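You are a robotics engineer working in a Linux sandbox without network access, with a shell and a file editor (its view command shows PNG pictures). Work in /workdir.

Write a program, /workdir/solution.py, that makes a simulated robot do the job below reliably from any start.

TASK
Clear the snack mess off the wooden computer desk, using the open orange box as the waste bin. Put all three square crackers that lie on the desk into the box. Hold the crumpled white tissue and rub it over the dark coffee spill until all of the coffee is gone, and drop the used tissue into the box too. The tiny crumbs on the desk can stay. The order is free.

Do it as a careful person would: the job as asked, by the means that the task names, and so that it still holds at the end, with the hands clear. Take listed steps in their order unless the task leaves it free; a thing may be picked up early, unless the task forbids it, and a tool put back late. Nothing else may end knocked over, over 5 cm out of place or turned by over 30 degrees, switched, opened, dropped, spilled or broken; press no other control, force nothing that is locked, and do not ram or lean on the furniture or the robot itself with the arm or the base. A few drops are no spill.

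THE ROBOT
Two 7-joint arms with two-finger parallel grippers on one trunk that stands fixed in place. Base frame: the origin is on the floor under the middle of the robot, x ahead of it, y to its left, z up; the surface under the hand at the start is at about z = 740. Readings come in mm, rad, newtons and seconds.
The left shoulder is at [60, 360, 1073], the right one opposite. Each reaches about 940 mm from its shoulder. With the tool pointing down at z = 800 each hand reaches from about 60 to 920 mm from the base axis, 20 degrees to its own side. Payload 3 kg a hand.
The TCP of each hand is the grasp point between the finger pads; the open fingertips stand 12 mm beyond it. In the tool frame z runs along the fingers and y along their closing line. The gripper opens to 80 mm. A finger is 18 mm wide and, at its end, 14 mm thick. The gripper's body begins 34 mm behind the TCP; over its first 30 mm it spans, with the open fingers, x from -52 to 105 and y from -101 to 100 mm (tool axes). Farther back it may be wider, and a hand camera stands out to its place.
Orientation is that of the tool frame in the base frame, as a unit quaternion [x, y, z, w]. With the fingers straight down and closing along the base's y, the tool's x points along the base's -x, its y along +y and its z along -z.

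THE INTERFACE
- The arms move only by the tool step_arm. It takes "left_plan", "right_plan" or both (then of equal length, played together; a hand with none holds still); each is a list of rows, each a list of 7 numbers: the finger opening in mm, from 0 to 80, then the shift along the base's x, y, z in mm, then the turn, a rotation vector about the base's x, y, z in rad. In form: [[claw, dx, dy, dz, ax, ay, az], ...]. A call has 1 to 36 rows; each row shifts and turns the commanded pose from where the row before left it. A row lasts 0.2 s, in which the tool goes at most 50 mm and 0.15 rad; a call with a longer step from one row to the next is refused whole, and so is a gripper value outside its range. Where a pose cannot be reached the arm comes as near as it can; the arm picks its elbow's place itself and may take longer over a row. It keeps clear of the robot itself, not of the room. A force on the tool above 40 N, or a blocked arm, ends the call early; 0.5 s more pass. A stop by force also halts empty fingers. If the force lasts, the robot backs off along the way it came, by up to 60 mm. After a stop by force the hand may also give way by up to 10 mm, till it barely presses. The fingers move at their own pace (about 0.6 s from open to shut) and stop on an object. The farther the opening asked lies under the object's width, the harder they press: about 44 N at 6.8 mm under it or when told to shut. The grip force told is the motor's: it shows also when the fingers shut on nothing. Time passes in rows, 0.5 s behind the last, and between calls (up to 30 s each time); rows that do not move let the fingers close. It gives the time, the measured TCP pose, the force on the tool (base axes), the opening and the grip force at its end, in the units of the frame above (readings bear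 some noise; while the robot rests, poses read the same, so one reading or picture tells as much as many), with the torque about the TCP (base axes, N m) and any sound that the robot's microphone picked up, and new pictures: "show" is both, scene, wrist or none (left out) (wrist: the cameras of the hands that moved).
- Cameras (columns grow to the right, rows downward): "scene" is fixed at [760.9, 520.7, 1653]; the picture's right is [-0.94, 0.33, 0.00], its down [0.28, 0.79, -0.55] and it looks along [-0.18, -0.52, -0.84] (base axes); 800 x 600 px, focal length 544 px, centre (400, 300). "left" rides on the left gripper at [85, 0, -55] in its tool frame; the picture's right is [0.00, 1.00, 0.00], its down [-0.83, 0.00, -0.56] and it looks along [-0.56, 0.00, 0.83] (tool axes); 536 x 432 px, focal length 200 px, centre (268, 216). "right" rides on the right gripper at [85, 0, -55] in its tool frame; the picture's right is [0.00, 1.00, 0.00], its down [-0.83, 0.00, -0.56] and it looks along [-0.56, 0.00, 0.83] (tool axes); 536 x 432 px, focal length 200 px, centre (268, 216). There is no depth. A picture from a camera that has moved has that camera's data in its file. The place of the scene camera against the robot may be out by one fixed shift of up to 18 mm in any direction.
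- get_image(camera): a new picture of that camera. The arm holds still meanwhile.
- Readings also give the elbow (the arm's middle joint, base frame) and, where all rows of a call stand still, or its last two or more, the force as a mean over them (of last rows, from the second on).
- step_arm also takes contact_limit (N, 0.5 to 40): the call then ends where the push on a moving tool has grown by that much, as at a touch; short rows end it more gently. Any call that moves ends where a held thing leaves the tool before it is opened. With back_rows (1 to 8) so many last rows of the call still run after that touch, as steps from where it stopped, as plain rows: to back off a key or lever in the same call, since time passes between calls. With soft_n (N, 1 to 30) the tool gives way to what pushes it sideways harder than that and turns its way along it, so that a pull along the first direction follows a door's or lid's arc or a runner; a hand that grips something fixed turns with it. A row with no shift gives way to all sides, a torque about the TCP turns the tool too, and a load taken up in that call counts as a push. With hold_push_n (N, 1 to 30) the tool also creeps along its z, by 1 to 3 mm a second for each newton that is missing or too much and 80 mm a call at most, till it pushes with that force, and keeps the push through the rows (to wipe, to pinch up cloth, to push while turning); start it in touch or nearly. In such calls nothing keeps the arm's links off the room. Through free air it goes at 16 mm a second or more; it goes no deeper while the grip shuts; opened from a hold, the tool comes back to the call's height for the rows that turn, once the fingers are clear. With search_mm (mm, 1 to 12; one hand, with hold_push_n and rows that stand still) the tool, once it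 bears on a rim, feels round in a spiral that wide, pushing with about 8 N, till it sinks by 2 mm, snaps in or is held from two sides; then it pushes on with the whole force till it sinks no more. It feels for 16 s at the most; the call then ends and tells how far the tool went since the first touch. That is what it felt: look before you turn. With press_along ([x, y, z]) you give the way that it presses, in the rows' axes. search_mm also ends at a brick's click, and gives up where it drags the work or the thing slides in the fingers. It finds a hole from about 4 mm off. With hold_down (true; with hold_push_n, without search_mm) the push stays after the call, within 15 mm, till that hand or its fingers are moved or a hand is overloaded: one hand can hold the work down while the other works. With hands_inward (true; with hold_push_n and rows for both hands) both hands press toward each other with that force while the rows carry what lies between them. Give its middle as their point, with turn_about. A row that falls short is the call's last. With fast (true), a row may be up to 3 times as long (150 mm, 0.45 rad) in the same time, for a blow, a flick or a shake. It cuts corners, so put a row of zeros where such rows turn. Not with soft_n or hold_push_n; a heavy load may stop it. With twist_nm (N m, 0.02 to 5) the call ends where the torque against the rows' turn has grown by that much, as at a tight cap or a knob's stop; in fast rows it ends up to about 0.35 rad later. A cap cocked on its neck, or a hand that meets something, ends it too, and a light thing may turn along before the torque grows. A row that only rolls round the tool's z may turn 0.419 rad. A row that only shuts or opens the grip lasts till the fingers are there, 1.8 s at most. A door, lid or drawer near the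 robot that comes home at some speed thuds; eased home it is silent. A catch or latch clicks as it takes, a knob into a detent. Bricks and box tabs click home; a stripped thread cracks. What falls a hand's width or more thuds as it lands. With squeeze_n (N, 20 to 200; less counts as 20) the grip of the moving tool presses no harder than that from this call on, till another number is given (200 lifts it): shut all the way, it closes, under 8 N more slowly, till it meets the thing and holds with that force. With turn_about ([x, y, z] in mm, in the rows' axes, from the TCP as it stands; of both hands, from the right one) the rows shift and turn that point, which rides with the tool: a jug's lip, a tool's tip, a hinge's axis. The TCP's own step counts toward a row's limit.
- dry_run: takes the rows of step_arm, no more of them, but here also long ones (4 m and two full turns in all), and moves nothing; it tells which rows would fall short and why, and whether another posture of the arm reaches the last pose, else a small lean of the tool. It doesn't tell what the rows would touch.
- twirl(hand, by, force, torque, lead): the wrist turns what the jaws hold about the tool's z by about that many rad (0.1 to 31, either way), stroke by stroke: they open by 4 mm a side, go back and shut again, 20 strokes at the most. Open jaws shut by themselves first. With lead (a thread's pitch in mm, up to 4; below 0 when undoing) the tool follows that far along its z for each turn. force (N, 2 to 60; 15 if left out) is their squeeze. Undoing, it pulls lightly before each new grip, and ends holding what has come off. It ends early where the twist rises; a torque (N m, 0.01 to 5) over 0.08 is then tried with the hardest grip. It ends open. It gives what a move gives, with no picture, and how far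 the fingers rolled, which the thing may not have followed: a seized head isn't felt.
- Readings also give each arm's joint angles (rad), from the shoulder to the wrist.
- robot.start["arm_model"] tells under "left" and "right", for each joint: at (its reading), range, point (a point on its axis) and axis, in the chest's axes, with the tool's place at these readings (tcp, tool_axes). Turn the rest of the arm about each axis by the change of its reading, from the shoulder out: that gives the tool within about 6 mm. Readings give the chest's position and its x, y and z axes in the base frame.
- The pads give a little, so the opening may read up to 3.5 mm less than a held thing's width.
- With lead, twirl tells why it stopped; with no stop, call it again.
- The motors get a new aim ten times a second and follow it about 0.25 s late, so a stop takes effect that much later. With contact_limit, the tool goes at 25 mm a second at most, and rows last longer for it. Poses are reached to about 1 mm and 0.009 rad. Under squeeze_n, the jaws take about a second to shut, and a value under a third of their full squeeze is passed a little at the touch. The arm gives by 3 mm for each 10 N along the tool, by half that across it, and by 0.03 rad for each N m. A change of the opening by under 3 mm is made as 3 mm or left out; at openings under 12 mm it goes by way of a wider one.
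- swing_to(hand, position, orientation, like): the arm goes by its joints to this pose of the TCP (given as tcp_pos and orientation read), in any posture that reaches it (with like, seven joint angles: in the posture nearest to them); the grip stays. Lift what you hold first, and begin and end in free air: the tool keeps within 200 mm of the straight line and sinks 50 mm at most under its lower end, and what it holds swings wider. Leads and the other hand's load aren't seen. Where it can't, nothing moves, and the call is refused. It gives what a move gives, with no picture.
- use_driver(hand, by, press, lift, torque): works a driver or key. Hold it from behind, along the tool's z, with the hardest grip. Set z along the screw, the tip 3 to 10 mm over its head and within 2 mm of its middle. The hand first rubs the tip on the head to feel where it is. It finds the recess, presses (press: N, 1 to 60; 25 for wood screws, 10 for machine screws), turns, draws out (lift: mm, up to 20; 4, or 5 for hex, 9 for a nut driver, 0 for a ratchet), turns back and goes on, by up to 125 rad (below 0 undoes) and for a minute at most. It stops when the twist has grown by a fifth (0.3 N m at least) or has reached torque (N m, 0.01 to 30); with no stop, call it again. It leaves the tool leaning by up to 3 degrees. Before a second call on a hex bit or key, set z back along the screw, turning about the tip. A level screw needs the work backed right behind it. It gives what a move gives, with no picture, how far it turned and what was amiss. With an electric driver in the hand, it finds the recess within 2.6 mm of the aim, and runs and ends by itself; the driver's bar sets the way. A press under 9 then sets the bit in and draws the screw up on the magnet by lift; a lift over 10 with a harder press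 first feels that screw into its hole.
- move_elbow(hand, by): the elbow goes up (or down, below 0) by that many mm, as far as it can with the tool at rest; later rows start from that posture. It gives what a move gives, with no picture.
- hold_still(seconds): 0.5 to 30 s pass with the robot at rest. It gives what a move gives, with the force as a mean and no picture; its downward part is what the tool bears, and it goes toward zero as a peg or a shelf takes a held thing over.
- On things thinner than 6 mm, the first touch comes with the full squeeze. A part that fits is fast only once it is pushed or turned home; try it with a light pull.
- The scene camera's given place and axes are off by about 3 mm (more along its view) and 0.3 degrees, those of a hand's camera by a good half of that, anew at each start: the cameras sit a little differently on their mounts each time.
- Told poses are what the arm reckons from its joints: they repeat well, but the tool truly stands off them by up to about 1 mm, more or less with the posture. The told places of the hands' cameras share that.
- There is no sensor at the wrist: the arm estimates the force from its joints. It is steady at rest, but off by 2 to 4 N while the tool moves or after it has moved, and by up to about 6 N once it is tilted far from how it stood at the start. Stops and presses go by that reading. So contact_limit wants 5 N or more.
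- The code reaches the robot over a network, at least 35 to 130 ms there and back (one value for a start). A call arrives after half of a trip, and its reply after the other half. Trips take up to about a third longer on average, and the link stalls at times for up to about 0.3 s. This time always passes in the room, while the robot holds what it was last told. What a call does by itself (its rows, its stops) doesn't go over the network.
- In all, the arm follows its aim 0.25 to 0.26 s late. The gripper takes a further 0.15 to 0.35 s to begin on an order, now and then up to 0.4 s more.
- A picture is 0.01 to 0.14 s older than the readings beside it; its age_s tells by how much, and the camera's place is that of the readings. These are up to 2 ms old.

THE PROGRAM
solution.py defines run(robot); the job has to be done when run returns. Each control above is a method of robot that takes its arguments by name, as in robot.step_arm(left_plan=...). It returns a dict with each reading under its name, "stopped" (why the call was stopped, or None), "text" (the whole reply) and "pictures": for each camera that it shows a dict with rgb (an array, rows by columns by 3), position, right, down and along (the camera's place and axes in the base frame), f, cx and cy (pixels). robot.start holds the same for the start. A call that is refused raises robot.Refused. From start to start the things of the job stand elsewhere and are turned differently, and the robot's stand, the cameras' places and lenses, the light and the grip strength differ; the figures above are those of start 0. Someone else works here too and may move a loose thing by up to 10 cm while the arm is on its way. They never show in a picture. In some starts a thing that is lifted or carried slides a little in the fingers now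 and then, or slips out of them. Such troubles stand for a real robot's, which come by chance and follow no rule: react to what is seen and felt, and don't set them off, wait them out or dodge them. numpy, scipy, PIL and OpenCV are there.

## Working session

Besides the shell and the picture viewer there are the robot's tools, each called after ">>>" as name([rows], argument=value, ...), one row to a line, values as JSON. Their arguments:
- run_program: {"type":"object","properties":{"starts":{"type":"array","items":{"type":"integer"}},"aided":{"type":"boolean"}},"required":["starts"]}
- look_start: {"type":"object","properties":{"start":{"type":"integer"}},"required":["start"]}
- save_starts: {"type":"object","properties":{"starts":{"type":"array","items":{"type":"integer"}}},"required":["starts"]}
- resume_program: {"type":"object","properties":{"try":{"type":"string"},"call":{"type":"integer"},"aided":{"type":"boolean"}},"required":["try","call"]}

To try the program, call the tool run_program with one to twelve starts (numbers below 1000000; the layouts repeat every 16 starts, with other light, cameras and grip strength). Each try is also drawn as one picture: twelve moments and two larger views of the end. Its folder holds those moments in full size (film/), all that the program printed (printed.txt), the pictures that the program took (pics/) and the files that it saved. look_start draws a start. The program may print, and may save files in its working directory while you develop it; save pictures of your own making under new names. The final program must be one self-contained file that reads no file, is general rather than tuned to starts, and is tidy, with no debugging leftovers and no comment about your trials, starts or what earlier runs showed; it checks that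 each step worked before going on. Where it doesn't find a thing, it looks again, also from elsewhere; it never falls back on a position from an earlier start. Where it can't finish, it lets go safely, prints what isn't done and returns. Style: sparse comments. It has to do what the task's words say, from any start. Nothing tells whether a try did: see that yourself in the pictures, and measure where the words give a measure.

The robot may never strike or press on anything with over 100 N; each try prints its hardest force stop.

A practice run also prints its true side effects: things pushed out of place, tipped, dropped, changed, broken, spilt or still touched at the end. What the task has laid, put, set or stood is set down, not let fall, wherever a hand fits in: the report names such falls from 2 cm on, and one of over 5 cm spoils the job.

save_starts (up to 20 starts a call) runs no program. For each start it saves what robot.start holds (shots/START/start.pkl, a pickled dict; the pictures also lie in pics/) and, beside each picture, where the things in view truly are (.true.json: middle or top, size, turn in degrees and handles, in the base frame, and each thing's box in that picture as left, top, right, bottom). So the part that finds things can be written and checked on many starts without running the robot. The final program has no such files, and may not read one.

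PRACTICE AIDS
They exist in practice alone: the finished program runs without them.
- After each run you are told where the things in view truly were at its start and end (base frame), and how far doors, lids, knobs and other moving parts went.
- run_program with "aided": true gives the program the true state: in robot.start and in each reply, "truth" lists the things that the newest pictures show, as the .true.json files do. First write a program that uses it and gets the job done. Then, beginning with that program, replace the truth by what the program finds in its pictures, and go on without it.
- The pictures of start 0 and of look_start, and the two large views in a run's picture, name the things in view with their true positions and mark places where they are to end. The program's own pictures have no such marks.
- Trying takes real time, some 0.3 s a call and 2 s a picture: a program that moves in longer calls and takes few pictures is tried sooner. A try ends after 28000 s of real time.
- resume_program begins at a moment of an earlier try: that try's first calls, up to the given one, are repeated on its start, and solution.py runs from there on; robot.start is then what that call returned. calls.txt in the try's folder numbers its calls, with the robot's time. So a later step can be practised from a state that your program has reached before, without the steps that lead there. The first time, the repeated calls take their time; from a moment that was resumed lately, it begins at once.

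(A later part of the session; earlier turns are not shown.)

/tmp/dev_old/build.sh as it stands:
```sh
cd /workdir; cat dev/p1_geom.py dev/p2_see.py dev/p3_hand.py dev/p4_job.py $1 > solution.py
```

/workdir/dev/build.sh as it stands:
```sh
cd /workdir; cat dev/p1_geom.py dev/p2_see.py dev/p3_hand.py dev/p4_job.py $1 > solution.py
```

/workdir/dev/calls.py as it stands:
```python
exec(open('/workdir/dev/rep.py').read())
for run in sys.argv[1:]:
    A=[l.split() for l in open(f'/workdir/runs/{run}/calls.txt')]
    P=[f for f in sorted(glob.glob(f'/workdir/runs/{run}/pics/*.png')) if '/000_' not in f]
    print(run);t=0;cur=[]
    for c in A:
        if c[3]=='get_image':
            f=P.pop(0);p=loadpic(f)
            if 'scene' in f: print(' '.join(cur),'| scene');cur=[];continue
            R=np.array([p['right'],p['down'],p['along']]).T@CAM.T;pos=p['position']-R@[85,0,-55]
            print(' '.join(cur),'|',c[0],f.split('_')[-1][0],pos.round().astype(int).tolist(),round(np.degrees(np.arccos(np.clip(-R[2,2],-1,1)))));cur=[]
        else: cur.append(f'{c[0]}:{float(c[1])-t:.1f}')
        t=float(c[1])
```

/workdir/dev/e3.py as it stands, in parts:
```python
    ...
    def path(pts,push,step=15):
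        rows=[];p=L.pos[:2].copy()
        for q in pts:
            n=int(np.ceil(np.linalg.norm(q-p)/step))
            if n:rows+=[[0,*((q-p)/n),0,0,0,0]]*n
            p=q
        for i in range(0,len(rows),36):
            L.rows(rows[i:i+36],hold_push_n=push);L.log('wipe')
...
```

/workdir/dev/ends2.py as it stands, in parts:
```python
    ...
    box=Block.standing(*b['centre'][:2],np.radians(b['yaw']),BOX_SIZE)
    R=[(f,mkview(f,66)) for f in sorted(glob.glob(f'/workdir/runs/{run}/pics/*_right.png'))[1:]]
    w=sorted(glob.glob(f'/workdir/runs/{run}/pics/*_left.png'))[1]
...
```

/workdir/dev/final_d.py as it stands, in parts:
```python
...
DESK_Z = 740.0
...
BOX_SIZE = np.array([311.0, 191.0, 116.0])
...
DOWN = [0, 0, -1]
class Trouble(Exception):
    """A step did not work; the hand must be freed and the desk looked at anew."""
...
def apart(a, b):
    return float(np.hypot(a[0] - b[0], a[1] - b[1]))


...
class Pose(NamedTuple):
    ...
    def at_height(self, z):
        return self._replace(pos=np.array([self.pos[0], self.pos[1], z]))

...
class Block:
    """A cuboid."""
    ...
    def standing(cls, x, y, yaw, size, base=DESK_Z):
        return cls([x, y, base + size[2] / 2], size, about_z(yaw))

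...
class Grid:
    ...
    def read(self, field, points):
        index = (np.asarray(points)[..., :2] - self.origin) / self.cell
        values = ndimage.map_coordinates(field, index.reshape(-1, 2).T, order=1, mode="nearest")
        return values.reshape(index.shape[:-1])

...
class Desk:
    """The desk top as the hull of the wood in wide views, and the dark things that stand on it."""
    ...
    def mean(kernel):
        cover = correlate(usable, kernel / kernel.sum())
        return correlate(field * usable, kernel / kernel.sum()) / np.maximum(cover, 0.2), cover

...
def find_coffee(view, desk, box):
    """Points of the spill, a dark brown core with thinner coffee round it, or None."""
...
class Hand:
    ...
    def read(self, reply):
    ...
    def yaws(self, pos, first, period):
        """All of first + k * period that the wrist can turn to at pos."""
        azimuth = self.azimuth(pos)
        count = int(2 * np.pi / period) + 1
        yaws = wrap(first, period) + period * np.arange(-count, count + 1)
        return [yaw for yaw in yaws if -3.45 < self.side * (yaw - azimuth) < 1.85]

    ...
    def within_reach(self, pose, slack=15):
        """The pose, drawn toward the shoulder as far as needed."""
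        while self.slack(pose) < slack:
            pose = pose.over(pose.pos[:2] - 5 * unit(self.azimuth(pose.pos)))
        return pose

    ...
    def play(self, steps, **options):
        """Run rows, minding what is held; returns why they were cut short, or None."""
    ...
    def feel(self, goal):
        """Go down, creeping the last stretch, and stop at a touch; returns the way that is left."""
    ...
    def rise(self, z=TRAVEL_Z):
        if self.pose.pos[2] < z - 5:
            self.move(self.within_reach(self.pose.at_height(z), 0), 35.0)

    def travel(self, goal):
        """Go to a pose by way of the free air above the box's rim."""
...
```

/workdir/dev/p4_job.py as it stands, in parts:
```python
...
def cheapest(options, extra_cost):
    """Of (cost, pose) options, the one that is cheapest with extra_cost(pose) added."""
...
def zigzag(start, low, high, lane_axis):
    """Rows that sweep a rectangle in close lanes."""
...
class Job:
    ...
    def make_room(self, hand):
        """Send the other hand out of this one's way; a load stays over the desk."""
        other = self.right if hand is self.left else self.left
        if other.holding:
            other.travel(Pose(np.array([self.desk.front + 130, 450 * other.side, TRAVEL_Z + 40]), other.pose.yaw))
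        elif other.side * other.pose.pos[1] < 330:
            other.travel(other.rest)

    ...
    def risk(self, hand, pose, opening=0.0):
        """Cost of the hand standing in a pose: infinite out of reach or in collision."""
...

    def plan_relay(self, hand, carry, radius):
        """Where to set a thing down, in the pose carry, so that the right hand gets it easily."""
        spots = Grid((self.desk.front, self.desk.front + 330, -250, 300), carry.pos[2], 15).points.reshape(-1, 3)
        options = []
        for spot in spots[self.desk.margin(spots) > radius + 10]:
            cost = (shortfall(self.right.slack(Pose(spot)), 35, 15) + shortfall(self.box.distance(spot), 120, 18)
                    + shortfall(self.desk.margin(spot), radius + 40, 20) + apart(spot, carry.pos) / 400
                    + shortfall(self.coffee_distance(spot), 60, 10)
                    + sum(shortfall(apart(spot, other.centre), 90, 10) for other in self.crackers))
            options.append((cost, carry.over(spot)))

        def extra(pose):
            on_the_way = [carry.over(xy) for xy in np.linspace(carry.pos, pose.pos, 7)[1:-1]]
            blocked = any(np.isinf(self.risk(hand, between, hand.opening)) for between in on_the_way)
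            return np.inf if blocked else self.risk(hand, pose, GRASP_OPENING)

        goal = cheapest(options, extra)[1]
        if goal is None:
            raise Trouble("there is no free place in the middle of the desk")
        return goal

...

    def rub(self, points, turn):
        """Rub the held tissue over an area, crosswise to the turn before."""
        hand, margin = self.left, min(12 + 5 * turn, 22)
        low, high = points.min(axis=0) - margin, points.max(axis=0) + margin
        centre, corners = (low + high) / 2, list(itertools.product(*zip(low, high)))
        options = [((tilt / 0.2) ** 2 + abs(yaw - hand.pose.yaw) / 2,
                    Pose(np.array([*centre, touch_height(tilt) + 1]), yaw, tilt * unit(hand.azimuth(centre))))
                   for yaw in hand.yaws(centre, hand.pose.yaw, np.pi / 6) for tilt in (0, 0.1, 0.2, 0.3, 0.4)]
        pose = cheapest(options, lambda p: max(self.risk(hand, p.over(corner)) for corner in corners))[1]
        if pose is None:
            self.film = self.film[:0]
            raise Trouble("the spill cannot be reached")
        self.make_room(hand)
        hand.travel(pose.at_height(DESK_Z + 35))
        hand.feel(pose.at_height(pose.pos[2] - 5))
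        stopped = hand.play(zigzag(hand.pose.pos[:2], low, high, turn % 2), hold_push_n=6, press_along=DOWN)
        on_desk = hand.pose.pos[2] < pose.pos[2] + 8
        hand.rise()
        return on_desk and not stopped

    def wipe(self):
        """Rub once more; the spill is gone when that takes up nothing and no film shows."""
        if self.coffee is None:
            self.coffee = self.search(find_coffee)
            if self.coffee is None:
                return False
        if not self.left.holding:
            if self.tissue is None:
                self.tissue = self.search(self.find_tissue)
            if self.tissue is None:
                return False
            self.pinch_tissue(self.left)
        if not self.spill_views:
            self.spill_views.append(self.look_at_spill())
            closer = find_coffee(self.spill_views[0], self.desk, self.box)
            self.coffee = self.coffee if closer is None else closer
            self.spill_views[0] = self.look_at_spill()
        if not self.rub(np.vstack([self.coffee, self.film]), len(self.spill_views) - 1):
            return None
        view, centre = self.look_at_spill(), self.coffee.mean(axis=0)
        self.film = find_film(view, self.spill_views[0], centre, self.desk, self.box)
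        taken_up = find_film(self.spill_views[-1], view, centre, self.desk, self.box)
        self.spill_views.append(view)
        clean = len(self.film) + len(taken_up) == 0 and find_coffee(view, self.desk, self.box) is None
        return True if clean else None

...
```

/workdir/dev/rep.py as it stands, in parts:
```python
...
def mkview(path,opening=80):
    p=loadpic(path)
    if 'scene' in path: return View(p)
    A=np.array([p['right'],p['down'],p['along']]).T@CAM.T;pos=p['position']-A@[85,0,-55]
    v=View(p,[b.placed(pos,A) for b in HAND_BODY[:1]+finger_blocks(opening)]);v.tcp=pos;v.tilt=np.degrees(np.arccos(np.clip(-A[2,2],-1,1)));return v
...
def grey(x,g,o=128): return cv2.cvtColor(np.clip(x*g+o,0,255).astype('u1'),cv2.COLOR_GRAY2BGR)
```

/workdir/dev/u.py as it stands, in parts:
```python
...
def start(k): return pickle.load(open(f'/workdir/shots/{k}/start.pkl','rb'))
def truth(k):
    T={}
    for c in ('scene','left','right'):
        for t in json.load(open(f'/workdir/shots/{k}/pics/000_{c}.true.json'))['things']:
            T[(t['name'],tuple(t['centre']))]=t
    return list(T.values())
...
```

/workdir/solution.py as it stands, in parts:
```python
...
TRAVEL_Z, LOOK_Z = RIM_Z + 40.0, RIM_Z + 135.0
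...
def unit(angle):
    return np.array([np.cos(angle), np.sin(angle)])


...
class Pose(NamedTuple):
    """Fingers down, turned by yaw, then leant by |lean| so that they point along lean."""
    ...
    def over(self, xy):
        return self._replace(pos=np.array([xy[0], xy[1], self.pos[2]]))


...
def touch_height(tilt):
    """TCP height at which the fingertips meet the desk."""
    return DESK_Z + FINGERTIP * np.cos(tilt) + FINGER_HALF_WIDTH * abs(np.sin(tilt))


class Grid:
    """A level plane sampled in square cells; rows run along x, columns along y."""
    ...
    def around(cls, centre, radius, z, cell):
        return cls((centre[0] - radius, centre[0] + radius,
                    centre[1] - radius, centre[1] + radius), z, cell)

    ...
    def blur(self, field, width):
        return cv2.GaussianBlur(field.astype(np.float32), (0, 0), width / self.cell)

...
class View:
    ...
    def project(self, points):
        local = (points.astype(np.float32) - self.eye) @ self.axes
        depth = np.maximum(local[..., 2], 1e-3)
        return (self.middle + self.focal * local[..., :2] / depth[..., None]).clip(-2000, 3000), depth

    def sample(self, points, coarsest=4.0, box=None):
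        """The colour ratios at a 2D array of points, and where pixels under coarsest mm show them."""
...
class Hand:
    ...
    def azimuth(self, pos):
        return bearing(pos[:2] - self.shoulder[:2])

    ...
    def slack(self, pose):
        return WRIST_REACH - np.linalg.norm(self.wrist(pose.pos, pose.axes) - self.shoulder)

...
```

View /tmp/b.png

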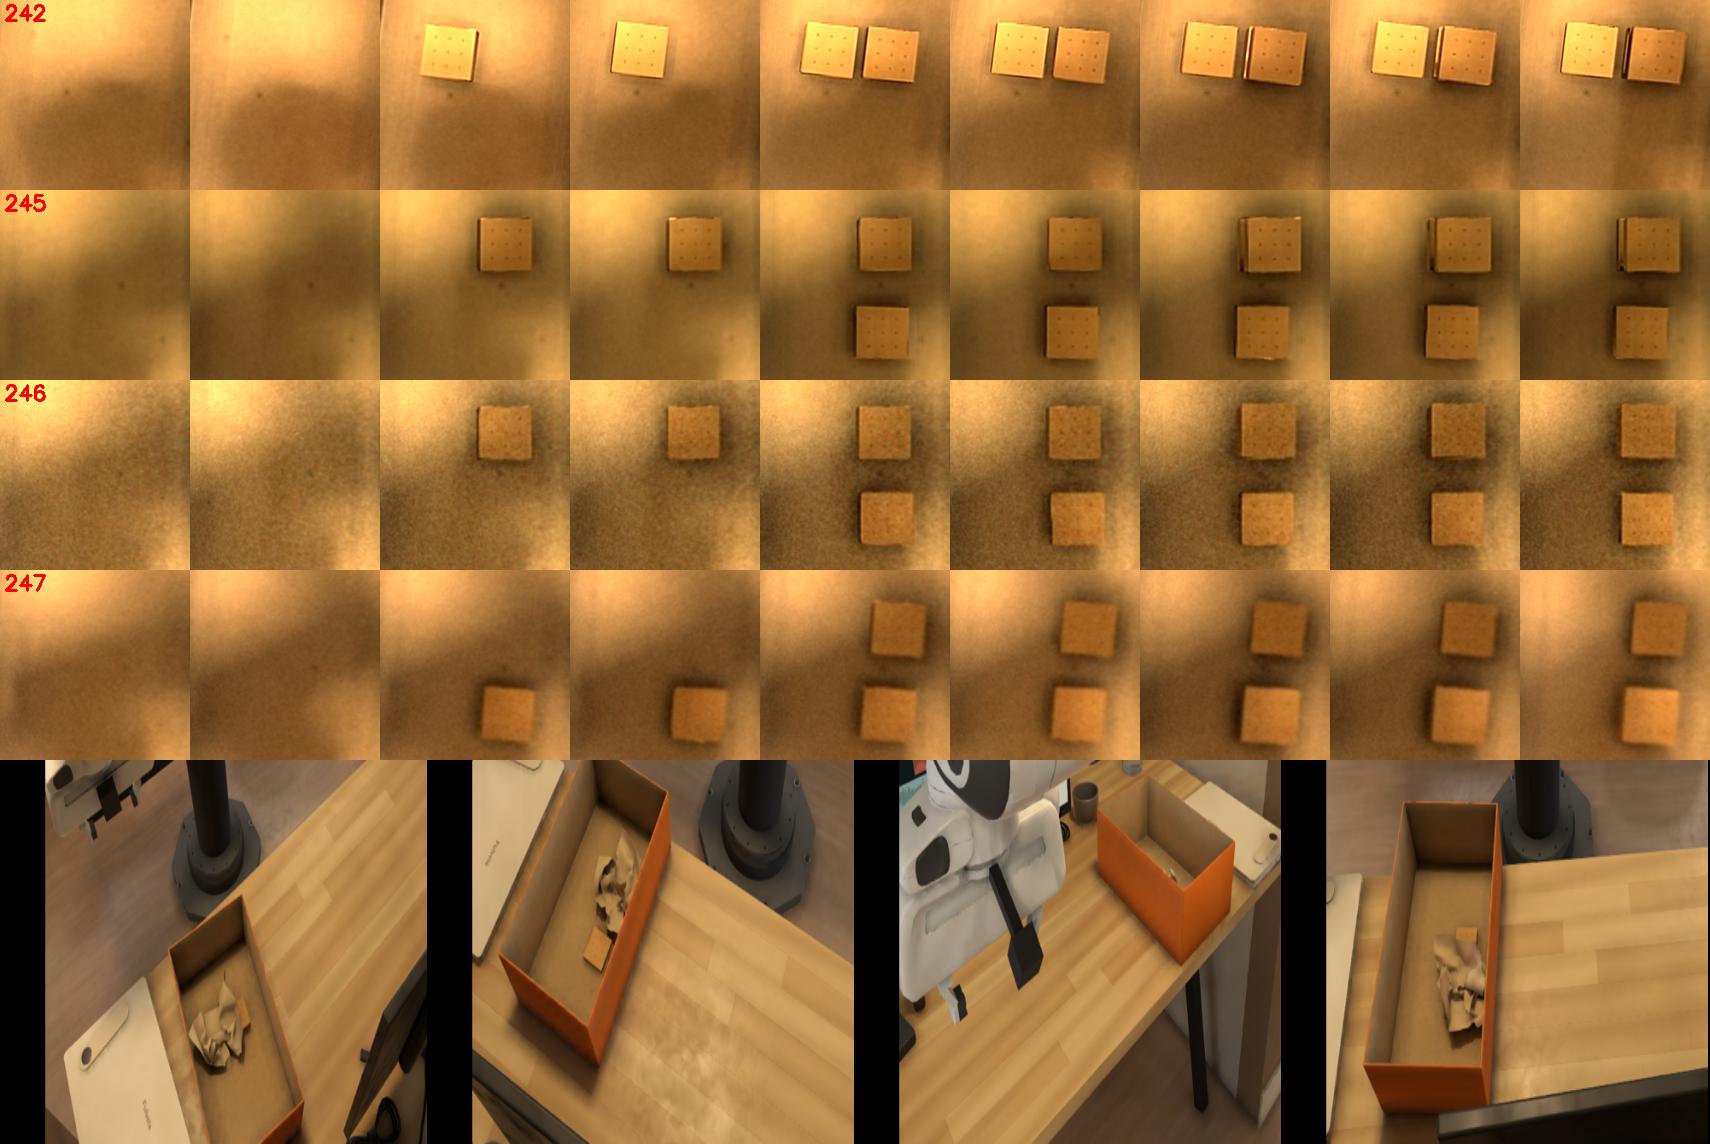

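View /tmp/c.png

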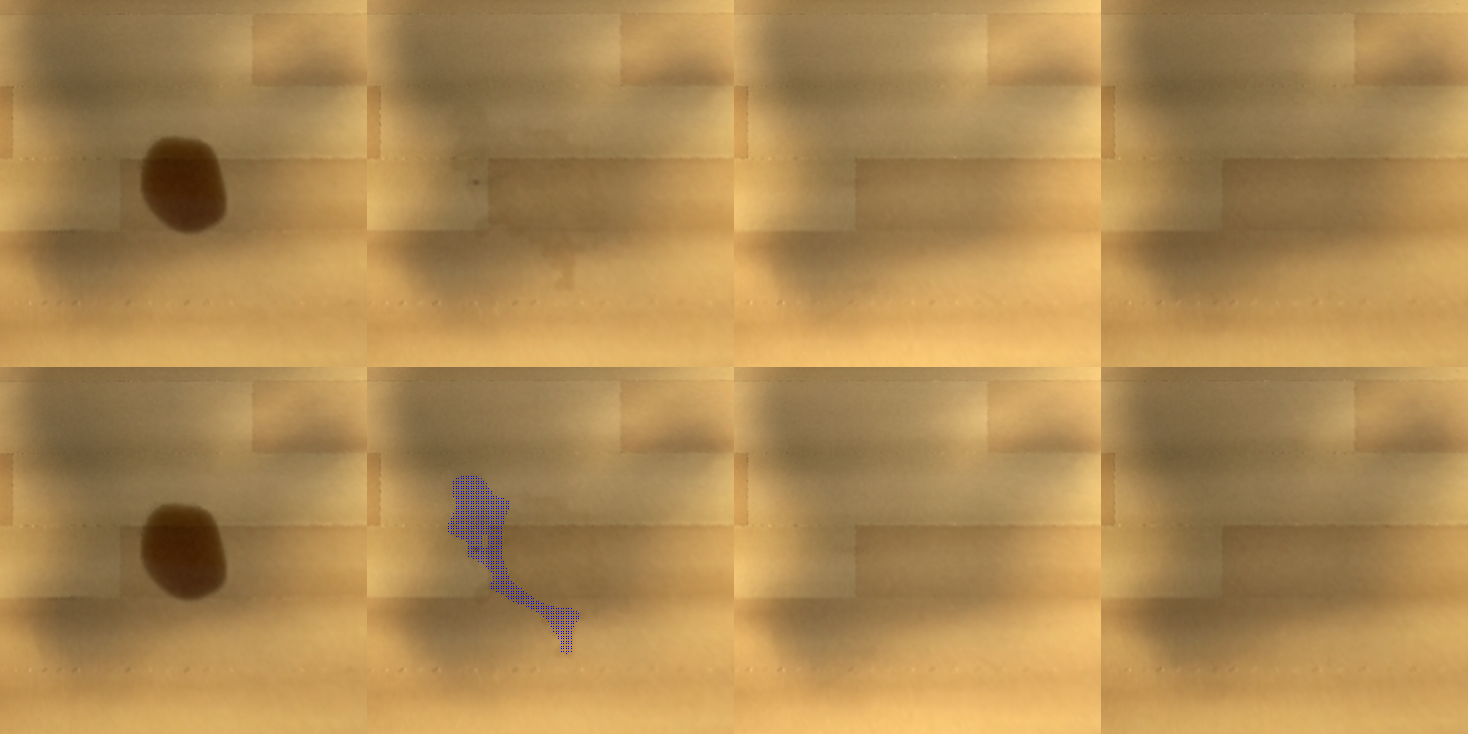

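```bash
cd /workdir && grep -n "def zigzag" -A12 dev/p4_job.py; ls dev; python3 - <<'EOF'
import sys,pickle,glob
sys.path.insert(0,'/workdir')
import numpy as np, itertools
import solution as S
st=pickle.load(open('/workdir/shots/1/start.pkl','rb'))
class R: start=st
h=S.Hand(R,'left')
low=np.array([742.4,79.4])-17;high=np.array([848.9,164])+17;c=(low+high)/2
for tilt in (0,.1,.2,.3,.4,.5,.6):
    p=S.Pose(np.array([*c,S.touch_height(tilt)+1]),0,tilt*S.unit(h.azimuth(c)))
    print(tilt,[round(h.slack(p.over(k))) for k in itertools.product(*zip(low,high))])
EOF
```

```text
17:def zigzag(start, low, high, lane_axis):
18-    """Rows that sweep a rectangle in close lanes."""
19-    path = [start]
20-    for i, lane in enumerate(np.linspace(low[lane_axis], high[lane_axis], int((high - low)[lane_axis] / 12) + 2)):
21-        path += [np.where(np.arange(2) == lane_axis, lane, end) for end in ((high, low) if i % 2 else (low, high))]
22-    steps = []
23-    for a, b in itertools.pairwise(path):
24-        count = int(apart(a, b) / 16) + 1
25-        steps += [(*((b - a) / count), 0, 0, 0, 0)] * count
26-    return steps
27-
28-
29-class Job:
base.py
build.sh
calls.py
e1.py
e2.py
e3.py
e4.py
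e5.py
e6.py
ends.py
ends2.py
final_a.py
final_b.py
final_c.py
final_d.py
lg.sh
mont.py
p1_geom.py
p2_see.py
p3_hand.py
p4_job.py
p9_log.py
rep.py
st1.py
t10.py
t11.py
t12.py
t2.py
t3.py
t4.py
t5.py
t6.py
t7.py
t8.py
t9.py
t_plan.py
t_reach.py
t_see.py
tr.py
u.py
0 [68, 107, -60, -27]
0.1 [86, 125, -42, -9]
0.2 [103, 142, -25, 8]
0.3 [117, 156, -10, 23]
0.4 [129, 167, 3, 36]
0.5 [138, 176, 13, 46]
0.6 [145, 182, 21, 53]
```

```bash
cd /workdir && python3 dev/calls.py 041_start239 | head -70; python3 dev/calls.py 041_start244 | head -70
```

```text
041_start239
1:1.7 2:2.3 | 3 r [797, -227, 990] 0
4:3.1 5:1.7 | 6 l [670, 219, 1019] 0
7:3.6 | 8 l [874, 135, 896] 25
9:2.2 | 10 l [876, 135, 805] 25
11:1.6 | 12 l [876, 135, 769] 25
13:5.5 14:0.8 15:2.1 16:0.8 17:2.3 18:4.6 19:0.7 20:1.4 21:1.4 | 22 l [659, 35, 895] 24
23:3.6 24:3.5 | 25 r [665, 32, 896] 0
26:2.1 | 27 r [664, 33, 805] 1
28:2.4 | 29 r [663, 34, 770] 0
30:5.6 31:0.7 32:2.5 33:1.5 34:2.0 | 35 r [800, -224, 991] 0
36:1.3 37:1.2 38:10.0 39:0.7 40:1.4 41:1.3 42:1.4 | 43 r [801, -224, 992] 1
44:3.6 45:4.1 | 46 l [781, -18, 896] 25
47:2.1 | 48 l [778, -16, 804] 25
49:2.3 | 50 l [778, -18, 769] 25
51:5.7 52:0.7 53:2.5 54:1.0 55:1.5 56:4.4 57:0.7 58:0.8 59:1.4 60:1.3 | 61 l [660, 35, 895] 25
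62:4.1 63:4.1 | 64 r [662, 25, 896] 15
65:2.0 | 66 r [662, 28, 805] 15
67:1.8 | 68 r [664, 29, 770] 15
69:5.8 70:1.5 71:0.7 72:2.0 73:1.6 74:3.1 | 75 r [801, -224, 991] 0
76:1.2 77:1.2 78:9.4 79:0.7 80:1.2 81:1.4 82:1.9 | 83 r [803, -223, 991] 1
84:6.6 85:3.0 | 86 l [859, 27, 894] 30
87:2.2 | 88 l [859, 27, 804] 30
89:1.6 | 90 l [859, 24, 770] 30
91:1.8 | 92 l [859, 25, 808] 30
93:7.1 94:0.7 95:0.8 96:0.7 97:0.8 98:1.9 99:1.0 100:2.0 101:4.4 102:0.7 103:0.8 104:1.3 105:1.4 | 106 l [659, 35, 895] 30
107:3.3 108:3.5 | 109 r [672, 25, 897] 0
110:2.6 | 111 r [670, 27, 804] 0
112:1.5 | 113 r [670, 27, 771] 0
114:5.6 115:0.8 116:1.9 117:1.6 118:1.9 | 119 r [803, -223, 991] 0
120:3.5 121:1.1 122:1.4 123:2.8 | 124 r [802, -225, 992] 0
125:5.5 126:1.8 | 127 l [716, 280, 926] 0
128:1.6 | 129 l [716, 282, 783] 0
130:5.1 131:1.1 132:5.8 133:1.5 134:1.4 135:3.2 | 136 r [740, 90, 895] 11
137:0.8 | 138 r [737, 90, 897] 12
139:3.1 140:2.4 141:1.3 142:4.6 143:7.7 144:3.6 145:1.5 146:2.6 147:3.2 | 148 r [737, 88, 896] 11
149:3.3 150:2.4 151:1.1 152:4.3 153:0.7 154:1.8 155:7.8 156:7.7 157:7.8 158:3.9 159:1.4 160:2.8 161:3.1 | 162 r [737, 90, 895] 11
163:3.2 164:3.1 165:1.2 166:4.5 167:7.7 168:7.8 169:0.9 170:2.3 171:2.8 172:3.5 | 173 r [737, 90, 896] 11
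174:2.2 | 175 r [802, -223, 992] 1
176:2.5 177:2.4 178:1.4 179:1.7 180:1.6 | 181 l [704, 50, 925] 0
182:2.8 183:2.9 | 184 r [723, 59, 925] 10
185:1.4 | 186 r [707, 55, 927] 0
187:1.6 | 188 r [708, 55, 785] 0
189:4.7 190:1.2 191:5.7 192:1.6 193:1.1 194:2.2 | 195 r [802, -225, 990] 0
196:1.2 197:1.1 198:8.5 199:1.8 200:1.7 201:1.2 | 202 r [802, -224, 991] 0
041_start244
1:2.6 2:3.0 | 3 r [749, -252, 991] 1
4:3.2 5:2.5 | 6 l [670, 223, 1019] 0
7:3.7 8:3.3 | 9 r [642, 0, 897] 0
10:2.9 | 11 r [639, 0, 804] 1
12:1.6 | 13 r [640, 0, 844] 1
14:1.6 | 15 r [639, 0, 884] 0
16:1.5 17:3.0 | 18 r [728, 29, 896] 0
19:2.0 | 20 r [739, 21, 806] 0
21:1.7 | 22 r [732, 31, 770] 0
23:5.1 24:0.7 25:2.0 26:1.5 27:2.0 | 28 r [755, -247, 991] 0
29:1.3 30:1.2 31:9.6 32:0.7 33:1.2 34:1.3 35:1.2 | 36 r [753, -253, 992] 0
37:5.1 | 38 r [634, -86, 896] 5
39:2.0 | 40 r [631, -82, 804] 5
41:1.7 | 42 r [631, -81, 770] 5
43:5.3 44:0.8 45:1.0 46:1.9 47:1.6 48:1.7 | 49 r [754, -254, 991] 1
50:1.2 51:1.2 52:8.9 53:0.7 54:1.4 55:1.3 56:1.2 | 57 r [755, -246, 992] 0
58:5.7 | 59 r [733, -55, 895] 15
60:1.9 | 61 r [734, -54, 805] 15
62:1.6 | 63 r [735, -54, 771] 15
64:5.5 65:0.8 66:1.7 67:1.5 68:1.1 69:1.4 70:0.7 71:2.5 | 72 r [755, -246, 991] 0
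73:4.0 74:2.6 | 75 l [669, 221, 1019] 0
76:2.6 77:2.6 | 78 r [748, -46, 897] 5
79:2.1 | 80 r [747, -47, 804] 5
81:1.6 | 82 r [746, -48, 770] 5
83:5.4 84:0.7 85:1.8 86:1.5 87:1.9 | 88 r [753, -256, 991] 1
89:1.5 90:1.1 91:9.6 92:0.8 93:1.3 94:1.4 95:1.1 | 96 r [753, -257, 991] 0
 | 97 r [754, -256, 991] 0
98:3.4 99:1.8 | 100 l [714, 280, 925] 0
101:1.4 | 102 l [715, 282, 784] 0
103:5.0 104:1.1 105:5.8 106:1.5 107:1.5 108:3.2 | 109 r [739, 89, 895] 11
110:0.8 | 111 r [733, 88, 896] 11
112:3.2 113:2.4 114:1.4 115:4.4 116:7.7 117:3.6 118:1.5 119:3.4 120:3.1 | 121 r [733, 90, 896] 11
122:3.2 123:3.1 124:1.3 125:4.3 126:7.7 127:7.8 128:6.3 129:1.6 130:2.9 131:3.1 | 132 r [734, 90, 896] 11
133:3.2 134:3.1 135:1.9 136:4.2 137:7.8 138:7.7 139:1.0 140:1.5 141:2.6 142:3.9 | 143 r [735, 89, 896] 11
144:3.2 | 145 r [753, -253, 989] 0
146:3.1 147:2.4 148:1.3 149:1.6 150:1.5 | 151 l [700, 50, 924] 0
152:2.4 153:3.9 | 154 r [700, 71, 926] 0
155:1.5 | 156 r [700, 73, 787] 0
157:4.4 158:1.2 159:5.7 160:2.3 161:1.2 162:2.1 | 163 r [754, -257, 992] 0
164:1.7 165:1.1 166:9.2 167:2.0 168:1.7 169:1.0 | 170 r [755, -250, 991] 0
```

```bash
cd /workdir && python3 - <<'EOF'
p='dev/p4_job.py';s=open(p).read()
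old=s[s.index('def zigzag('):s.index('class Job:')]
new='''def zigzag(low, high, lane_axis):
    """Turning points of a path that sweeps a rectangle in close lanes."""
    lanes = np.linspace(low[lane_axis], high[lane_axis], int((high - low)[lane_axis] / 12) + 2)
    return [np.where(np.arange(2) == lane_axis, lane, end)
            for i, lane in enumerate(lanes) for end in ((high, low) if i % 2 else (low, high))]


def steps_along(path):
    steps = []
    for a, b in itertools.pairwise(path):
        count = int(apart(a, b) / 16) + 1
        steps += [(*((b - a)[:2] / count), 0, 0, 0, 0)] * count
    return steps


'''
s=s.replace(old,new)
old=s[s.index('    def rub(self'):s.index('    def wipe(self')]
new='''    def rub(self, points, turn):
        """Rub the held tissue over an area, crosswise to the turn before."""
        hand, margin = self.left, min(12 + 5 * turn, 22)
        low, high = points.min(axis=0) - margin, points.max(axis=0) + margin
        pose = self.plan_rub(hand, low, high)
        if pose is None:
            self.film = self.film[:0]
            raise Trouble("the spill cannot be reached")
        self.make_room(hand)
        hand.travel(pose.at_height(DESK_Z + 35))
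        hand.feel(pose.at_height(pose.pos[2] - 5))
        path = [hand.within_reach(pose.over(xy), 8).pos for xy in zigzag(low, high, turn % 2)]
        stopped = hand.play(steps_along([hand.pose.pos, *path]), hold_push_n=6, press_along=DOWN)
        on_desk = hand.pose.pos[2] < pose.pos[2] + 8
        hand.rise()
        return on_desk and not stopped

'''
s=s.replace(old,new)
s=s.replace('''    def plan_relay(self''','''    def plan_rub(self, hand, low, high):
        """The best pose for rubbing a rectangle; the tissue's width makes up for a corner just out of reach."""
        centre, options = (low + high) / 2, []
        for yaw, tilt in itertools.product(hand.yaws(centre, hand.pose.yaw, np.pi / 6), (0, 0.1, 0.2, 0.3, 0.4)):
            pose = Pose(np.array([*centre, touch_height(tilt) + 1]), yaw, tilt * unit(hand.azimuth(centre)))
            options.append(((tilt / 0.2) ** 2 + abs(yaw - hand.pose.yaw) / 2, hand.within_reach(pose, 8)))

        def corner_cost(pose, corner):
            reached = hand.within_reach(pose.over(corner), 8)
            return self.risk(hand, reached) + (apart(reached.pos, corner) / 10) ** 2

        corners = list(itertools.product(*zip(low, high)))
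        return cheapest(options, lambda pose: max(corner_cost(pose, corner) for corner in corners))[1]

    def plan_relay(self''')
open(p,'w').write(s)
EOF
sh dev/build.sh && diff dev/final_d.py solution.py; python3 -m pyflakes solution.py 2>/dev/null; awk 'length>120' solution.py | wc -l
cat > /tmp/t_rub.py <<'EOF'
import sys,pickle,glob,time
sys.path.insert(0,'/workdir');sys.path.insert(0,'/workdir/dev')
exec(open('/workdir/dev/rep.py').read())
import solution as S, final_d as O, itertools
for run in sorted(glob.glob('/workdir/runs/041_*')):
    run=run.split('/')[-1];k=int(run.split('start')[1])%16
    b=[t for t in truth(k) if 'box' in t['name']][0]
    box=Block.standing(*b['centre'][:2],np.radians(b['yaw']),BOX_SIZE)
    w=sorted(glob.glob(f'/workdir/runs/{run}/pics/*_left.png'))[1]
    desk=Desk([mkview(w)]+[mkview(f'/workdir/runs/{run}/pics/000_{c}.png') for c in('left','right')],box)
    c=find_coffee(mkview(w),desk,box)
    class R: start=pickle.load(open(f'/workdir/shots/{k}/start.pkl','rb'))
    J=S.Job(R);J.desk=desk;J.box=box;h=J.left
    out=[]
    for m in (12,22,50,75):
        low,high=c.min(0)-m,c.max(0)+m;t=time.time()
        p=J.plan_rub(h,low,high)
        if p is None: out.append('none');continue
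        pull=max(S.apart(h.within_reach(p.over(xy),8).pos,xy) for xy in S.zigzag(low,high,0))
        out.append(f'tilt {np.linalg.norm(p.lean):.1f} yaw {p.yaw:5.2f} pull {pull:3.0f} {time.time()-t:.2f}s')
    print(run,c.mean(0),' | '.join(out))
EOF
python3 /tmp/t_rub.py
```

```text
705,709c705,712
< def zigzag(start, low, high, lane_axis):
<     """Rows that sweep a rectangle in close lanes."""
<     path = [start]
<     for i, lane in enumerate(np.linspace(low[lane_axis], high[lane_axis], int((high - low)[lane_axis] / 12) + 2)):
<         path += [np.where(np.arange(2) == lane_axis, lane, end) for end in ((high, low) if i % 2 else (low, high))]
---
> def zigzag(low, high, lane_axis):
>     """Turning points of a path that sweeps a rectangle in close lanes."""
>     lanes = np.linspace(low[lane_axis], high[lane_axis], int((high - low)[lane_axis] / 12) + 2)
>     return [np.where(np.arange(2) == lane_axis, lane, end)
>             for i, lane in enumerate(lanes) for end in ((high, low) if i % 2 else (low, high))]
> 
> 
> def steps_along(path):
713c716
<         steps += [(*((b - a) / count), 0, 0, 0, 0)] * count
---
>         steps += [(*((b - a)[:2] / count), 0, 0, 0, 0)] * count
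891a895,908
>     def plan_rub(self, hand, low, high):
>         """The best pose for rubbing a rectangle; the tissue's width makes up for a corner just out of reach."""
>         centre, options = (low + high) / 2, []
>         for yaw, tilt in itertools.product(hand.yaws(centre, hand.pose.yaw, np.pi / 6), (0, 0.1, 0.2, 0.3, 0.4)):
>             pose = Pose(np.array([*centre, touch_height(tilt) + 1]), yaw, tilt * unit(hand.azimuth(centre)))
>             options.append(((tilt / 0.2) ** 2 + abs(yaw - hand.pose.yaw) / 2, hand.within_reach(pose, 8)))
> 
>         def corner_cost(pose, corner):
>             reached = hand.within_reach(pose.over(corner), 8)
>             return self.risk(hand, reached) + (apart(reached.pos, corner) / 10) ** 2
> 
>         corners = list(itertools.product(*zip(low, high)))
>         return cheapest(options, lambda pose: max(corner_cost(pose, corner) for corner in corners))[1]
> 
1080,1084c1097
<         centre, corners = (low + high) / 2, list(itertools.product(*zip(low, high)))
<         options = [((tilt / 0.2) ** 2 + abs(yaw - hand.pose.yaw) / 2,
<                     Pose(np.array([*centre, touch_height(tilt) + 1]), yaw, tilt * unit(hand.azimuth(centre))))
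<                    for yaw in hand.yaws(centre, hand.pose.yaw, np.pi / 6) for tilt in (0, 0.1, 0.2, 0.3, 0.4)]
<         pose = cheapest(options, lambda p: max(self.risk(hand, p.over(corner)) for corner in corners))[1]
---
>         pose = self.plan_rub(hand, low, high)
1091c1104,1105
<         stopped = hand.play(zigzag(hand.pose.pos[:2], low, high, turn % 2), hold_push_n=6, press_along=DOWN)
---
>         path = [hand.within_reach(pose.over(xy), 8).pos for xy in zigzag(low, high, turn % 2)]
>         stopped = hand.play(steps_along([hand.pose.pos, *path]), hold_push_n=6, press_along=DOWN)
0
041_start236 [741.53  84.79] tilt 0.1 yaw  0.00 pull   0 0.01s | tilt 0.2 yaw  0.00 pull   0 0.01s | tilt 0.4 yaw  0.00 pull   0 0.04s | tilt 0.4 yaw  0.00 pull  20 0.05s
041_start237 [738.91 139.68] tilt 0.0 yaw  0.00 pull   0 0.00s | tilt 0.1 yaw  0.00 pull   0 0.00s | tilt 0.2 yaw  0.00 pull   0 0.01s | tilt 0.4 yaw  0.00 pull   0 0.04s
041_start238 [739.7  139.69] tilt 0.0 yaw -0.00 pull   0 0.00s | tilt 0.1 yaw -0.00 pull   0 0.00s | tilt 0.2 yaw -1.05 pull   0 0.02s | tilt 0.3 yaw -1.05 pull  10 0.05s
041_start239 [739.99  88.91] tilt 0.1 yaw -0.53 pull   0 0.01s | tilt 0.1 yaw -1.05 pull   0 0.01s | tilt 0.3 yaw -1.57 pull   0 0.04s | tilt 0.4 yaw -1.57 pull  20 0.05s
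041_start240 [745.13 187.41] tilt 0.0 yaw  0.00 pull   0 0.00s | tilt 0.0 yaw  0.00 pull   0 0.00s | tilt 0.2 yaw  0.00 pull   0 0.01s | tilt 0.3 yaw  0.00 pull   0 0.04s
041_start241 [787.31 138.02] tilt 0.2 yaw  0.00 pull   0 0.01s | tilt 0.3 yaw  0.00 pull   0 0.02s | tilt 0.4 yaw  0.00 pull   5 0.05s | tilt 0.4 yaw  0.00 pull  40 0.07s
041_start242 [734.82  91.51] tilt 0.0 yaw -0.00 pull   0 0.00s | tilt 0.1 yaw -0.00 pull   0 0.00s | tilt 0.3 yaw -0.00 pull   0 0.03s | tilt 0.4 yaw -0.00 pull  10 0.05s
041_start243 [743.17 138.97] tilt 0.0 yaw -0.00 pull   0 0.00s | tilt 0.1 yaw -0.00 pull   0 0.00s | tilt 0.3 yaw -0.00 pull   0 0.02s | tilt 0.3 yaw -1.05 pull  15 0.04s
041_start244 [738.92  88.63] tilt 0.1 yaw  0.00 pull   0 0.00s | tilt 0.1 yaw  0.00 pull   0 0.01s | tilt 0.3 yaw  0.00 pull   0 0.03s | tilt 0.4 yaw  0.00 pull  15 0.05s
041_start245 [740.39 184.94] tilt 0.0 yaw -0.00 pull   0 0.00s | tilt 0.0 yaw -0.00 pull   0 0.00s | tilt 0.2 yaw -0.00 pull   0 0.01s | tilt 0.3 yaw -0.00 pull   0 0.03s
041_start246 [738.33 185.78] tilt 0.0 yaw  0.00 pull   0 0.00s | tilt 0.0 yaw  0.00 pull   0 0.00s | tilt 0.1 yaw  0.00 pull   0 0.01s | tilt 0.3 yaw  0.00 pull   0 0.03s
041_start247 [743.  141.2] tilt 0.0 yaw -0.00 pull   0 0.00s | tilt 0.1 yaw -0.00 pull   0 0.00s | tilt 0.2 yaw -0.00 pull   0 0.02s | tilt 0.4 yaw -0.00 pull   0 0.04s
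```

>>> run_program(starts=[241])

```text
start 241: the program ran to its end; ended at 443 s after 213 calls; force stops 0; side effects: none; picture: runs/042_start241/film.png
truly, at the start (base frame, mm): cracker middle [690.0, -15.0, 744.0], turned -113.0 degrees; shoe box middle [782.0, -165.0, 798.0], turned 1.0 degrees; cracker middle [825.0, 25.0, 744.0], turned -47.0 degrees; cracker middle [888.0, 119.0, 744.0], turned 80.0 degrees; crumpled tissue middle [766.0, 332.0, 745.0], its own corners [[649.0, 301.0, 742.0], [825.0, 228.0, 741.0], [885.0, 364.0, 740.0], [706.0, 436.0, 747.0]], 98% lying open
truly, at the end (base frame, mm): cracker middle [746.0, -196.0, 748.0], turned 90.0 degrees; shoe box middle [782.0, -165.0, 798.0], turned 1.0 degrees; cracker middle [820.0, -191.0, 748.0], turned 1.0 degrees; crumpled tissue middle [745.0, -149.0, 761.0], its own corners [[672.0, -171.0, 749.0], [763.0, -172.0, 797.0], [784.0, -94.0, 769.0], [755.0, -96.0, 770.0]], 28% lying open; white laptop lid middle [795.0, -490.0, 754.0], turned to -0.0 degrees (shut 0.0, open 110.0); white laptop middle [800.0, -490.0, 745.0], turned 180.0 degrees
truly, parts that move: monitor power key slides from 0 (shut) to 2 (open) mm: -0 at the start, -0 to -0 on the way, -0 at the end; white laptop lid turns from 0 (shut) to 110 (open) degrees: -0 at the start, -0 to -0 on the way, -0 at the end; black laptop power key slides from 0 (shut) to 2 (open) mm: -0 at the start, -0 to -0 on the way, -0 at the end; black laptop lid turns from 0 (shut) to 110 (open) degrees: 94 at the start, 94 to 94 on the way, 94 at the end
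Trying again: the cracker is not where it was.
```

```bash
cd /workdir && cp solution.py dev/final_e.py && cat > dev/spills.py <<'EOF'
# spill pictures after each pass, with the gain raised against the last one
exec(open('/workdir/dev/rep.py').read())
rows=[]
for run in sys.argv[1:]:
    k=int(run.split('start')[1])%16;b=[t for t in truth(k) if 'box' in t['name']][0]
    box=Block.standing(*b['centre'][:2],np.radians(b['yaw']),BOX_SIZE)
    R=[(f,mkview(f,66)) for f in sorted(glob.glob(f'/workdir/runs/{run}/pics/*_right.png'))[1:]]
    w=sorted(glob.glob(f'/workdir/runs/{run}/pics/*_left.png'))[1]
    desk=Desk([mkview(w)]+[mkview(f'/workdir/runs/{run}/pics/000_{c}.png') for c in('left','right')],box)
    c=find_coffee(mkview(w),desk,box).mean(0)
    sp=[(f,v) for f,v in R if abs(v.tilt-11.46)<1 and abs(v.tcp[2]-TRAVEL_Z)<6][1:]
    g=Grid.around(c,110,740,1);row=[]
    for f,v in sp[:5]:
        px,_=v.project(g.points);row.append(cv2.convertScaleAbs(cv2.remap(cv2.imread(f),px,None,cv2.INTER_LINEAR),alpha=1.2))
    while len(row)<5: row.append(row[0]*0)
    y0=sp[0][1].sample(g.points)[1]
    for f,v in (sp[1],sp[-1]):
        d=g.blur(v.sample(g.points)[1]-y0,1.5);row.append(grey(d-np.median(d),1500))
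    cv2.putText(row[0],run.split('start')[1],(4,20),0,0.7,(0,0,255),2);rows.append(np.hstack(row))
cv2.imwrite('/tmp/s.png',np.vstack(rows))
EOF
python3 dev/spills.py 041_start241 042_start241
```

```text
(no output)
```

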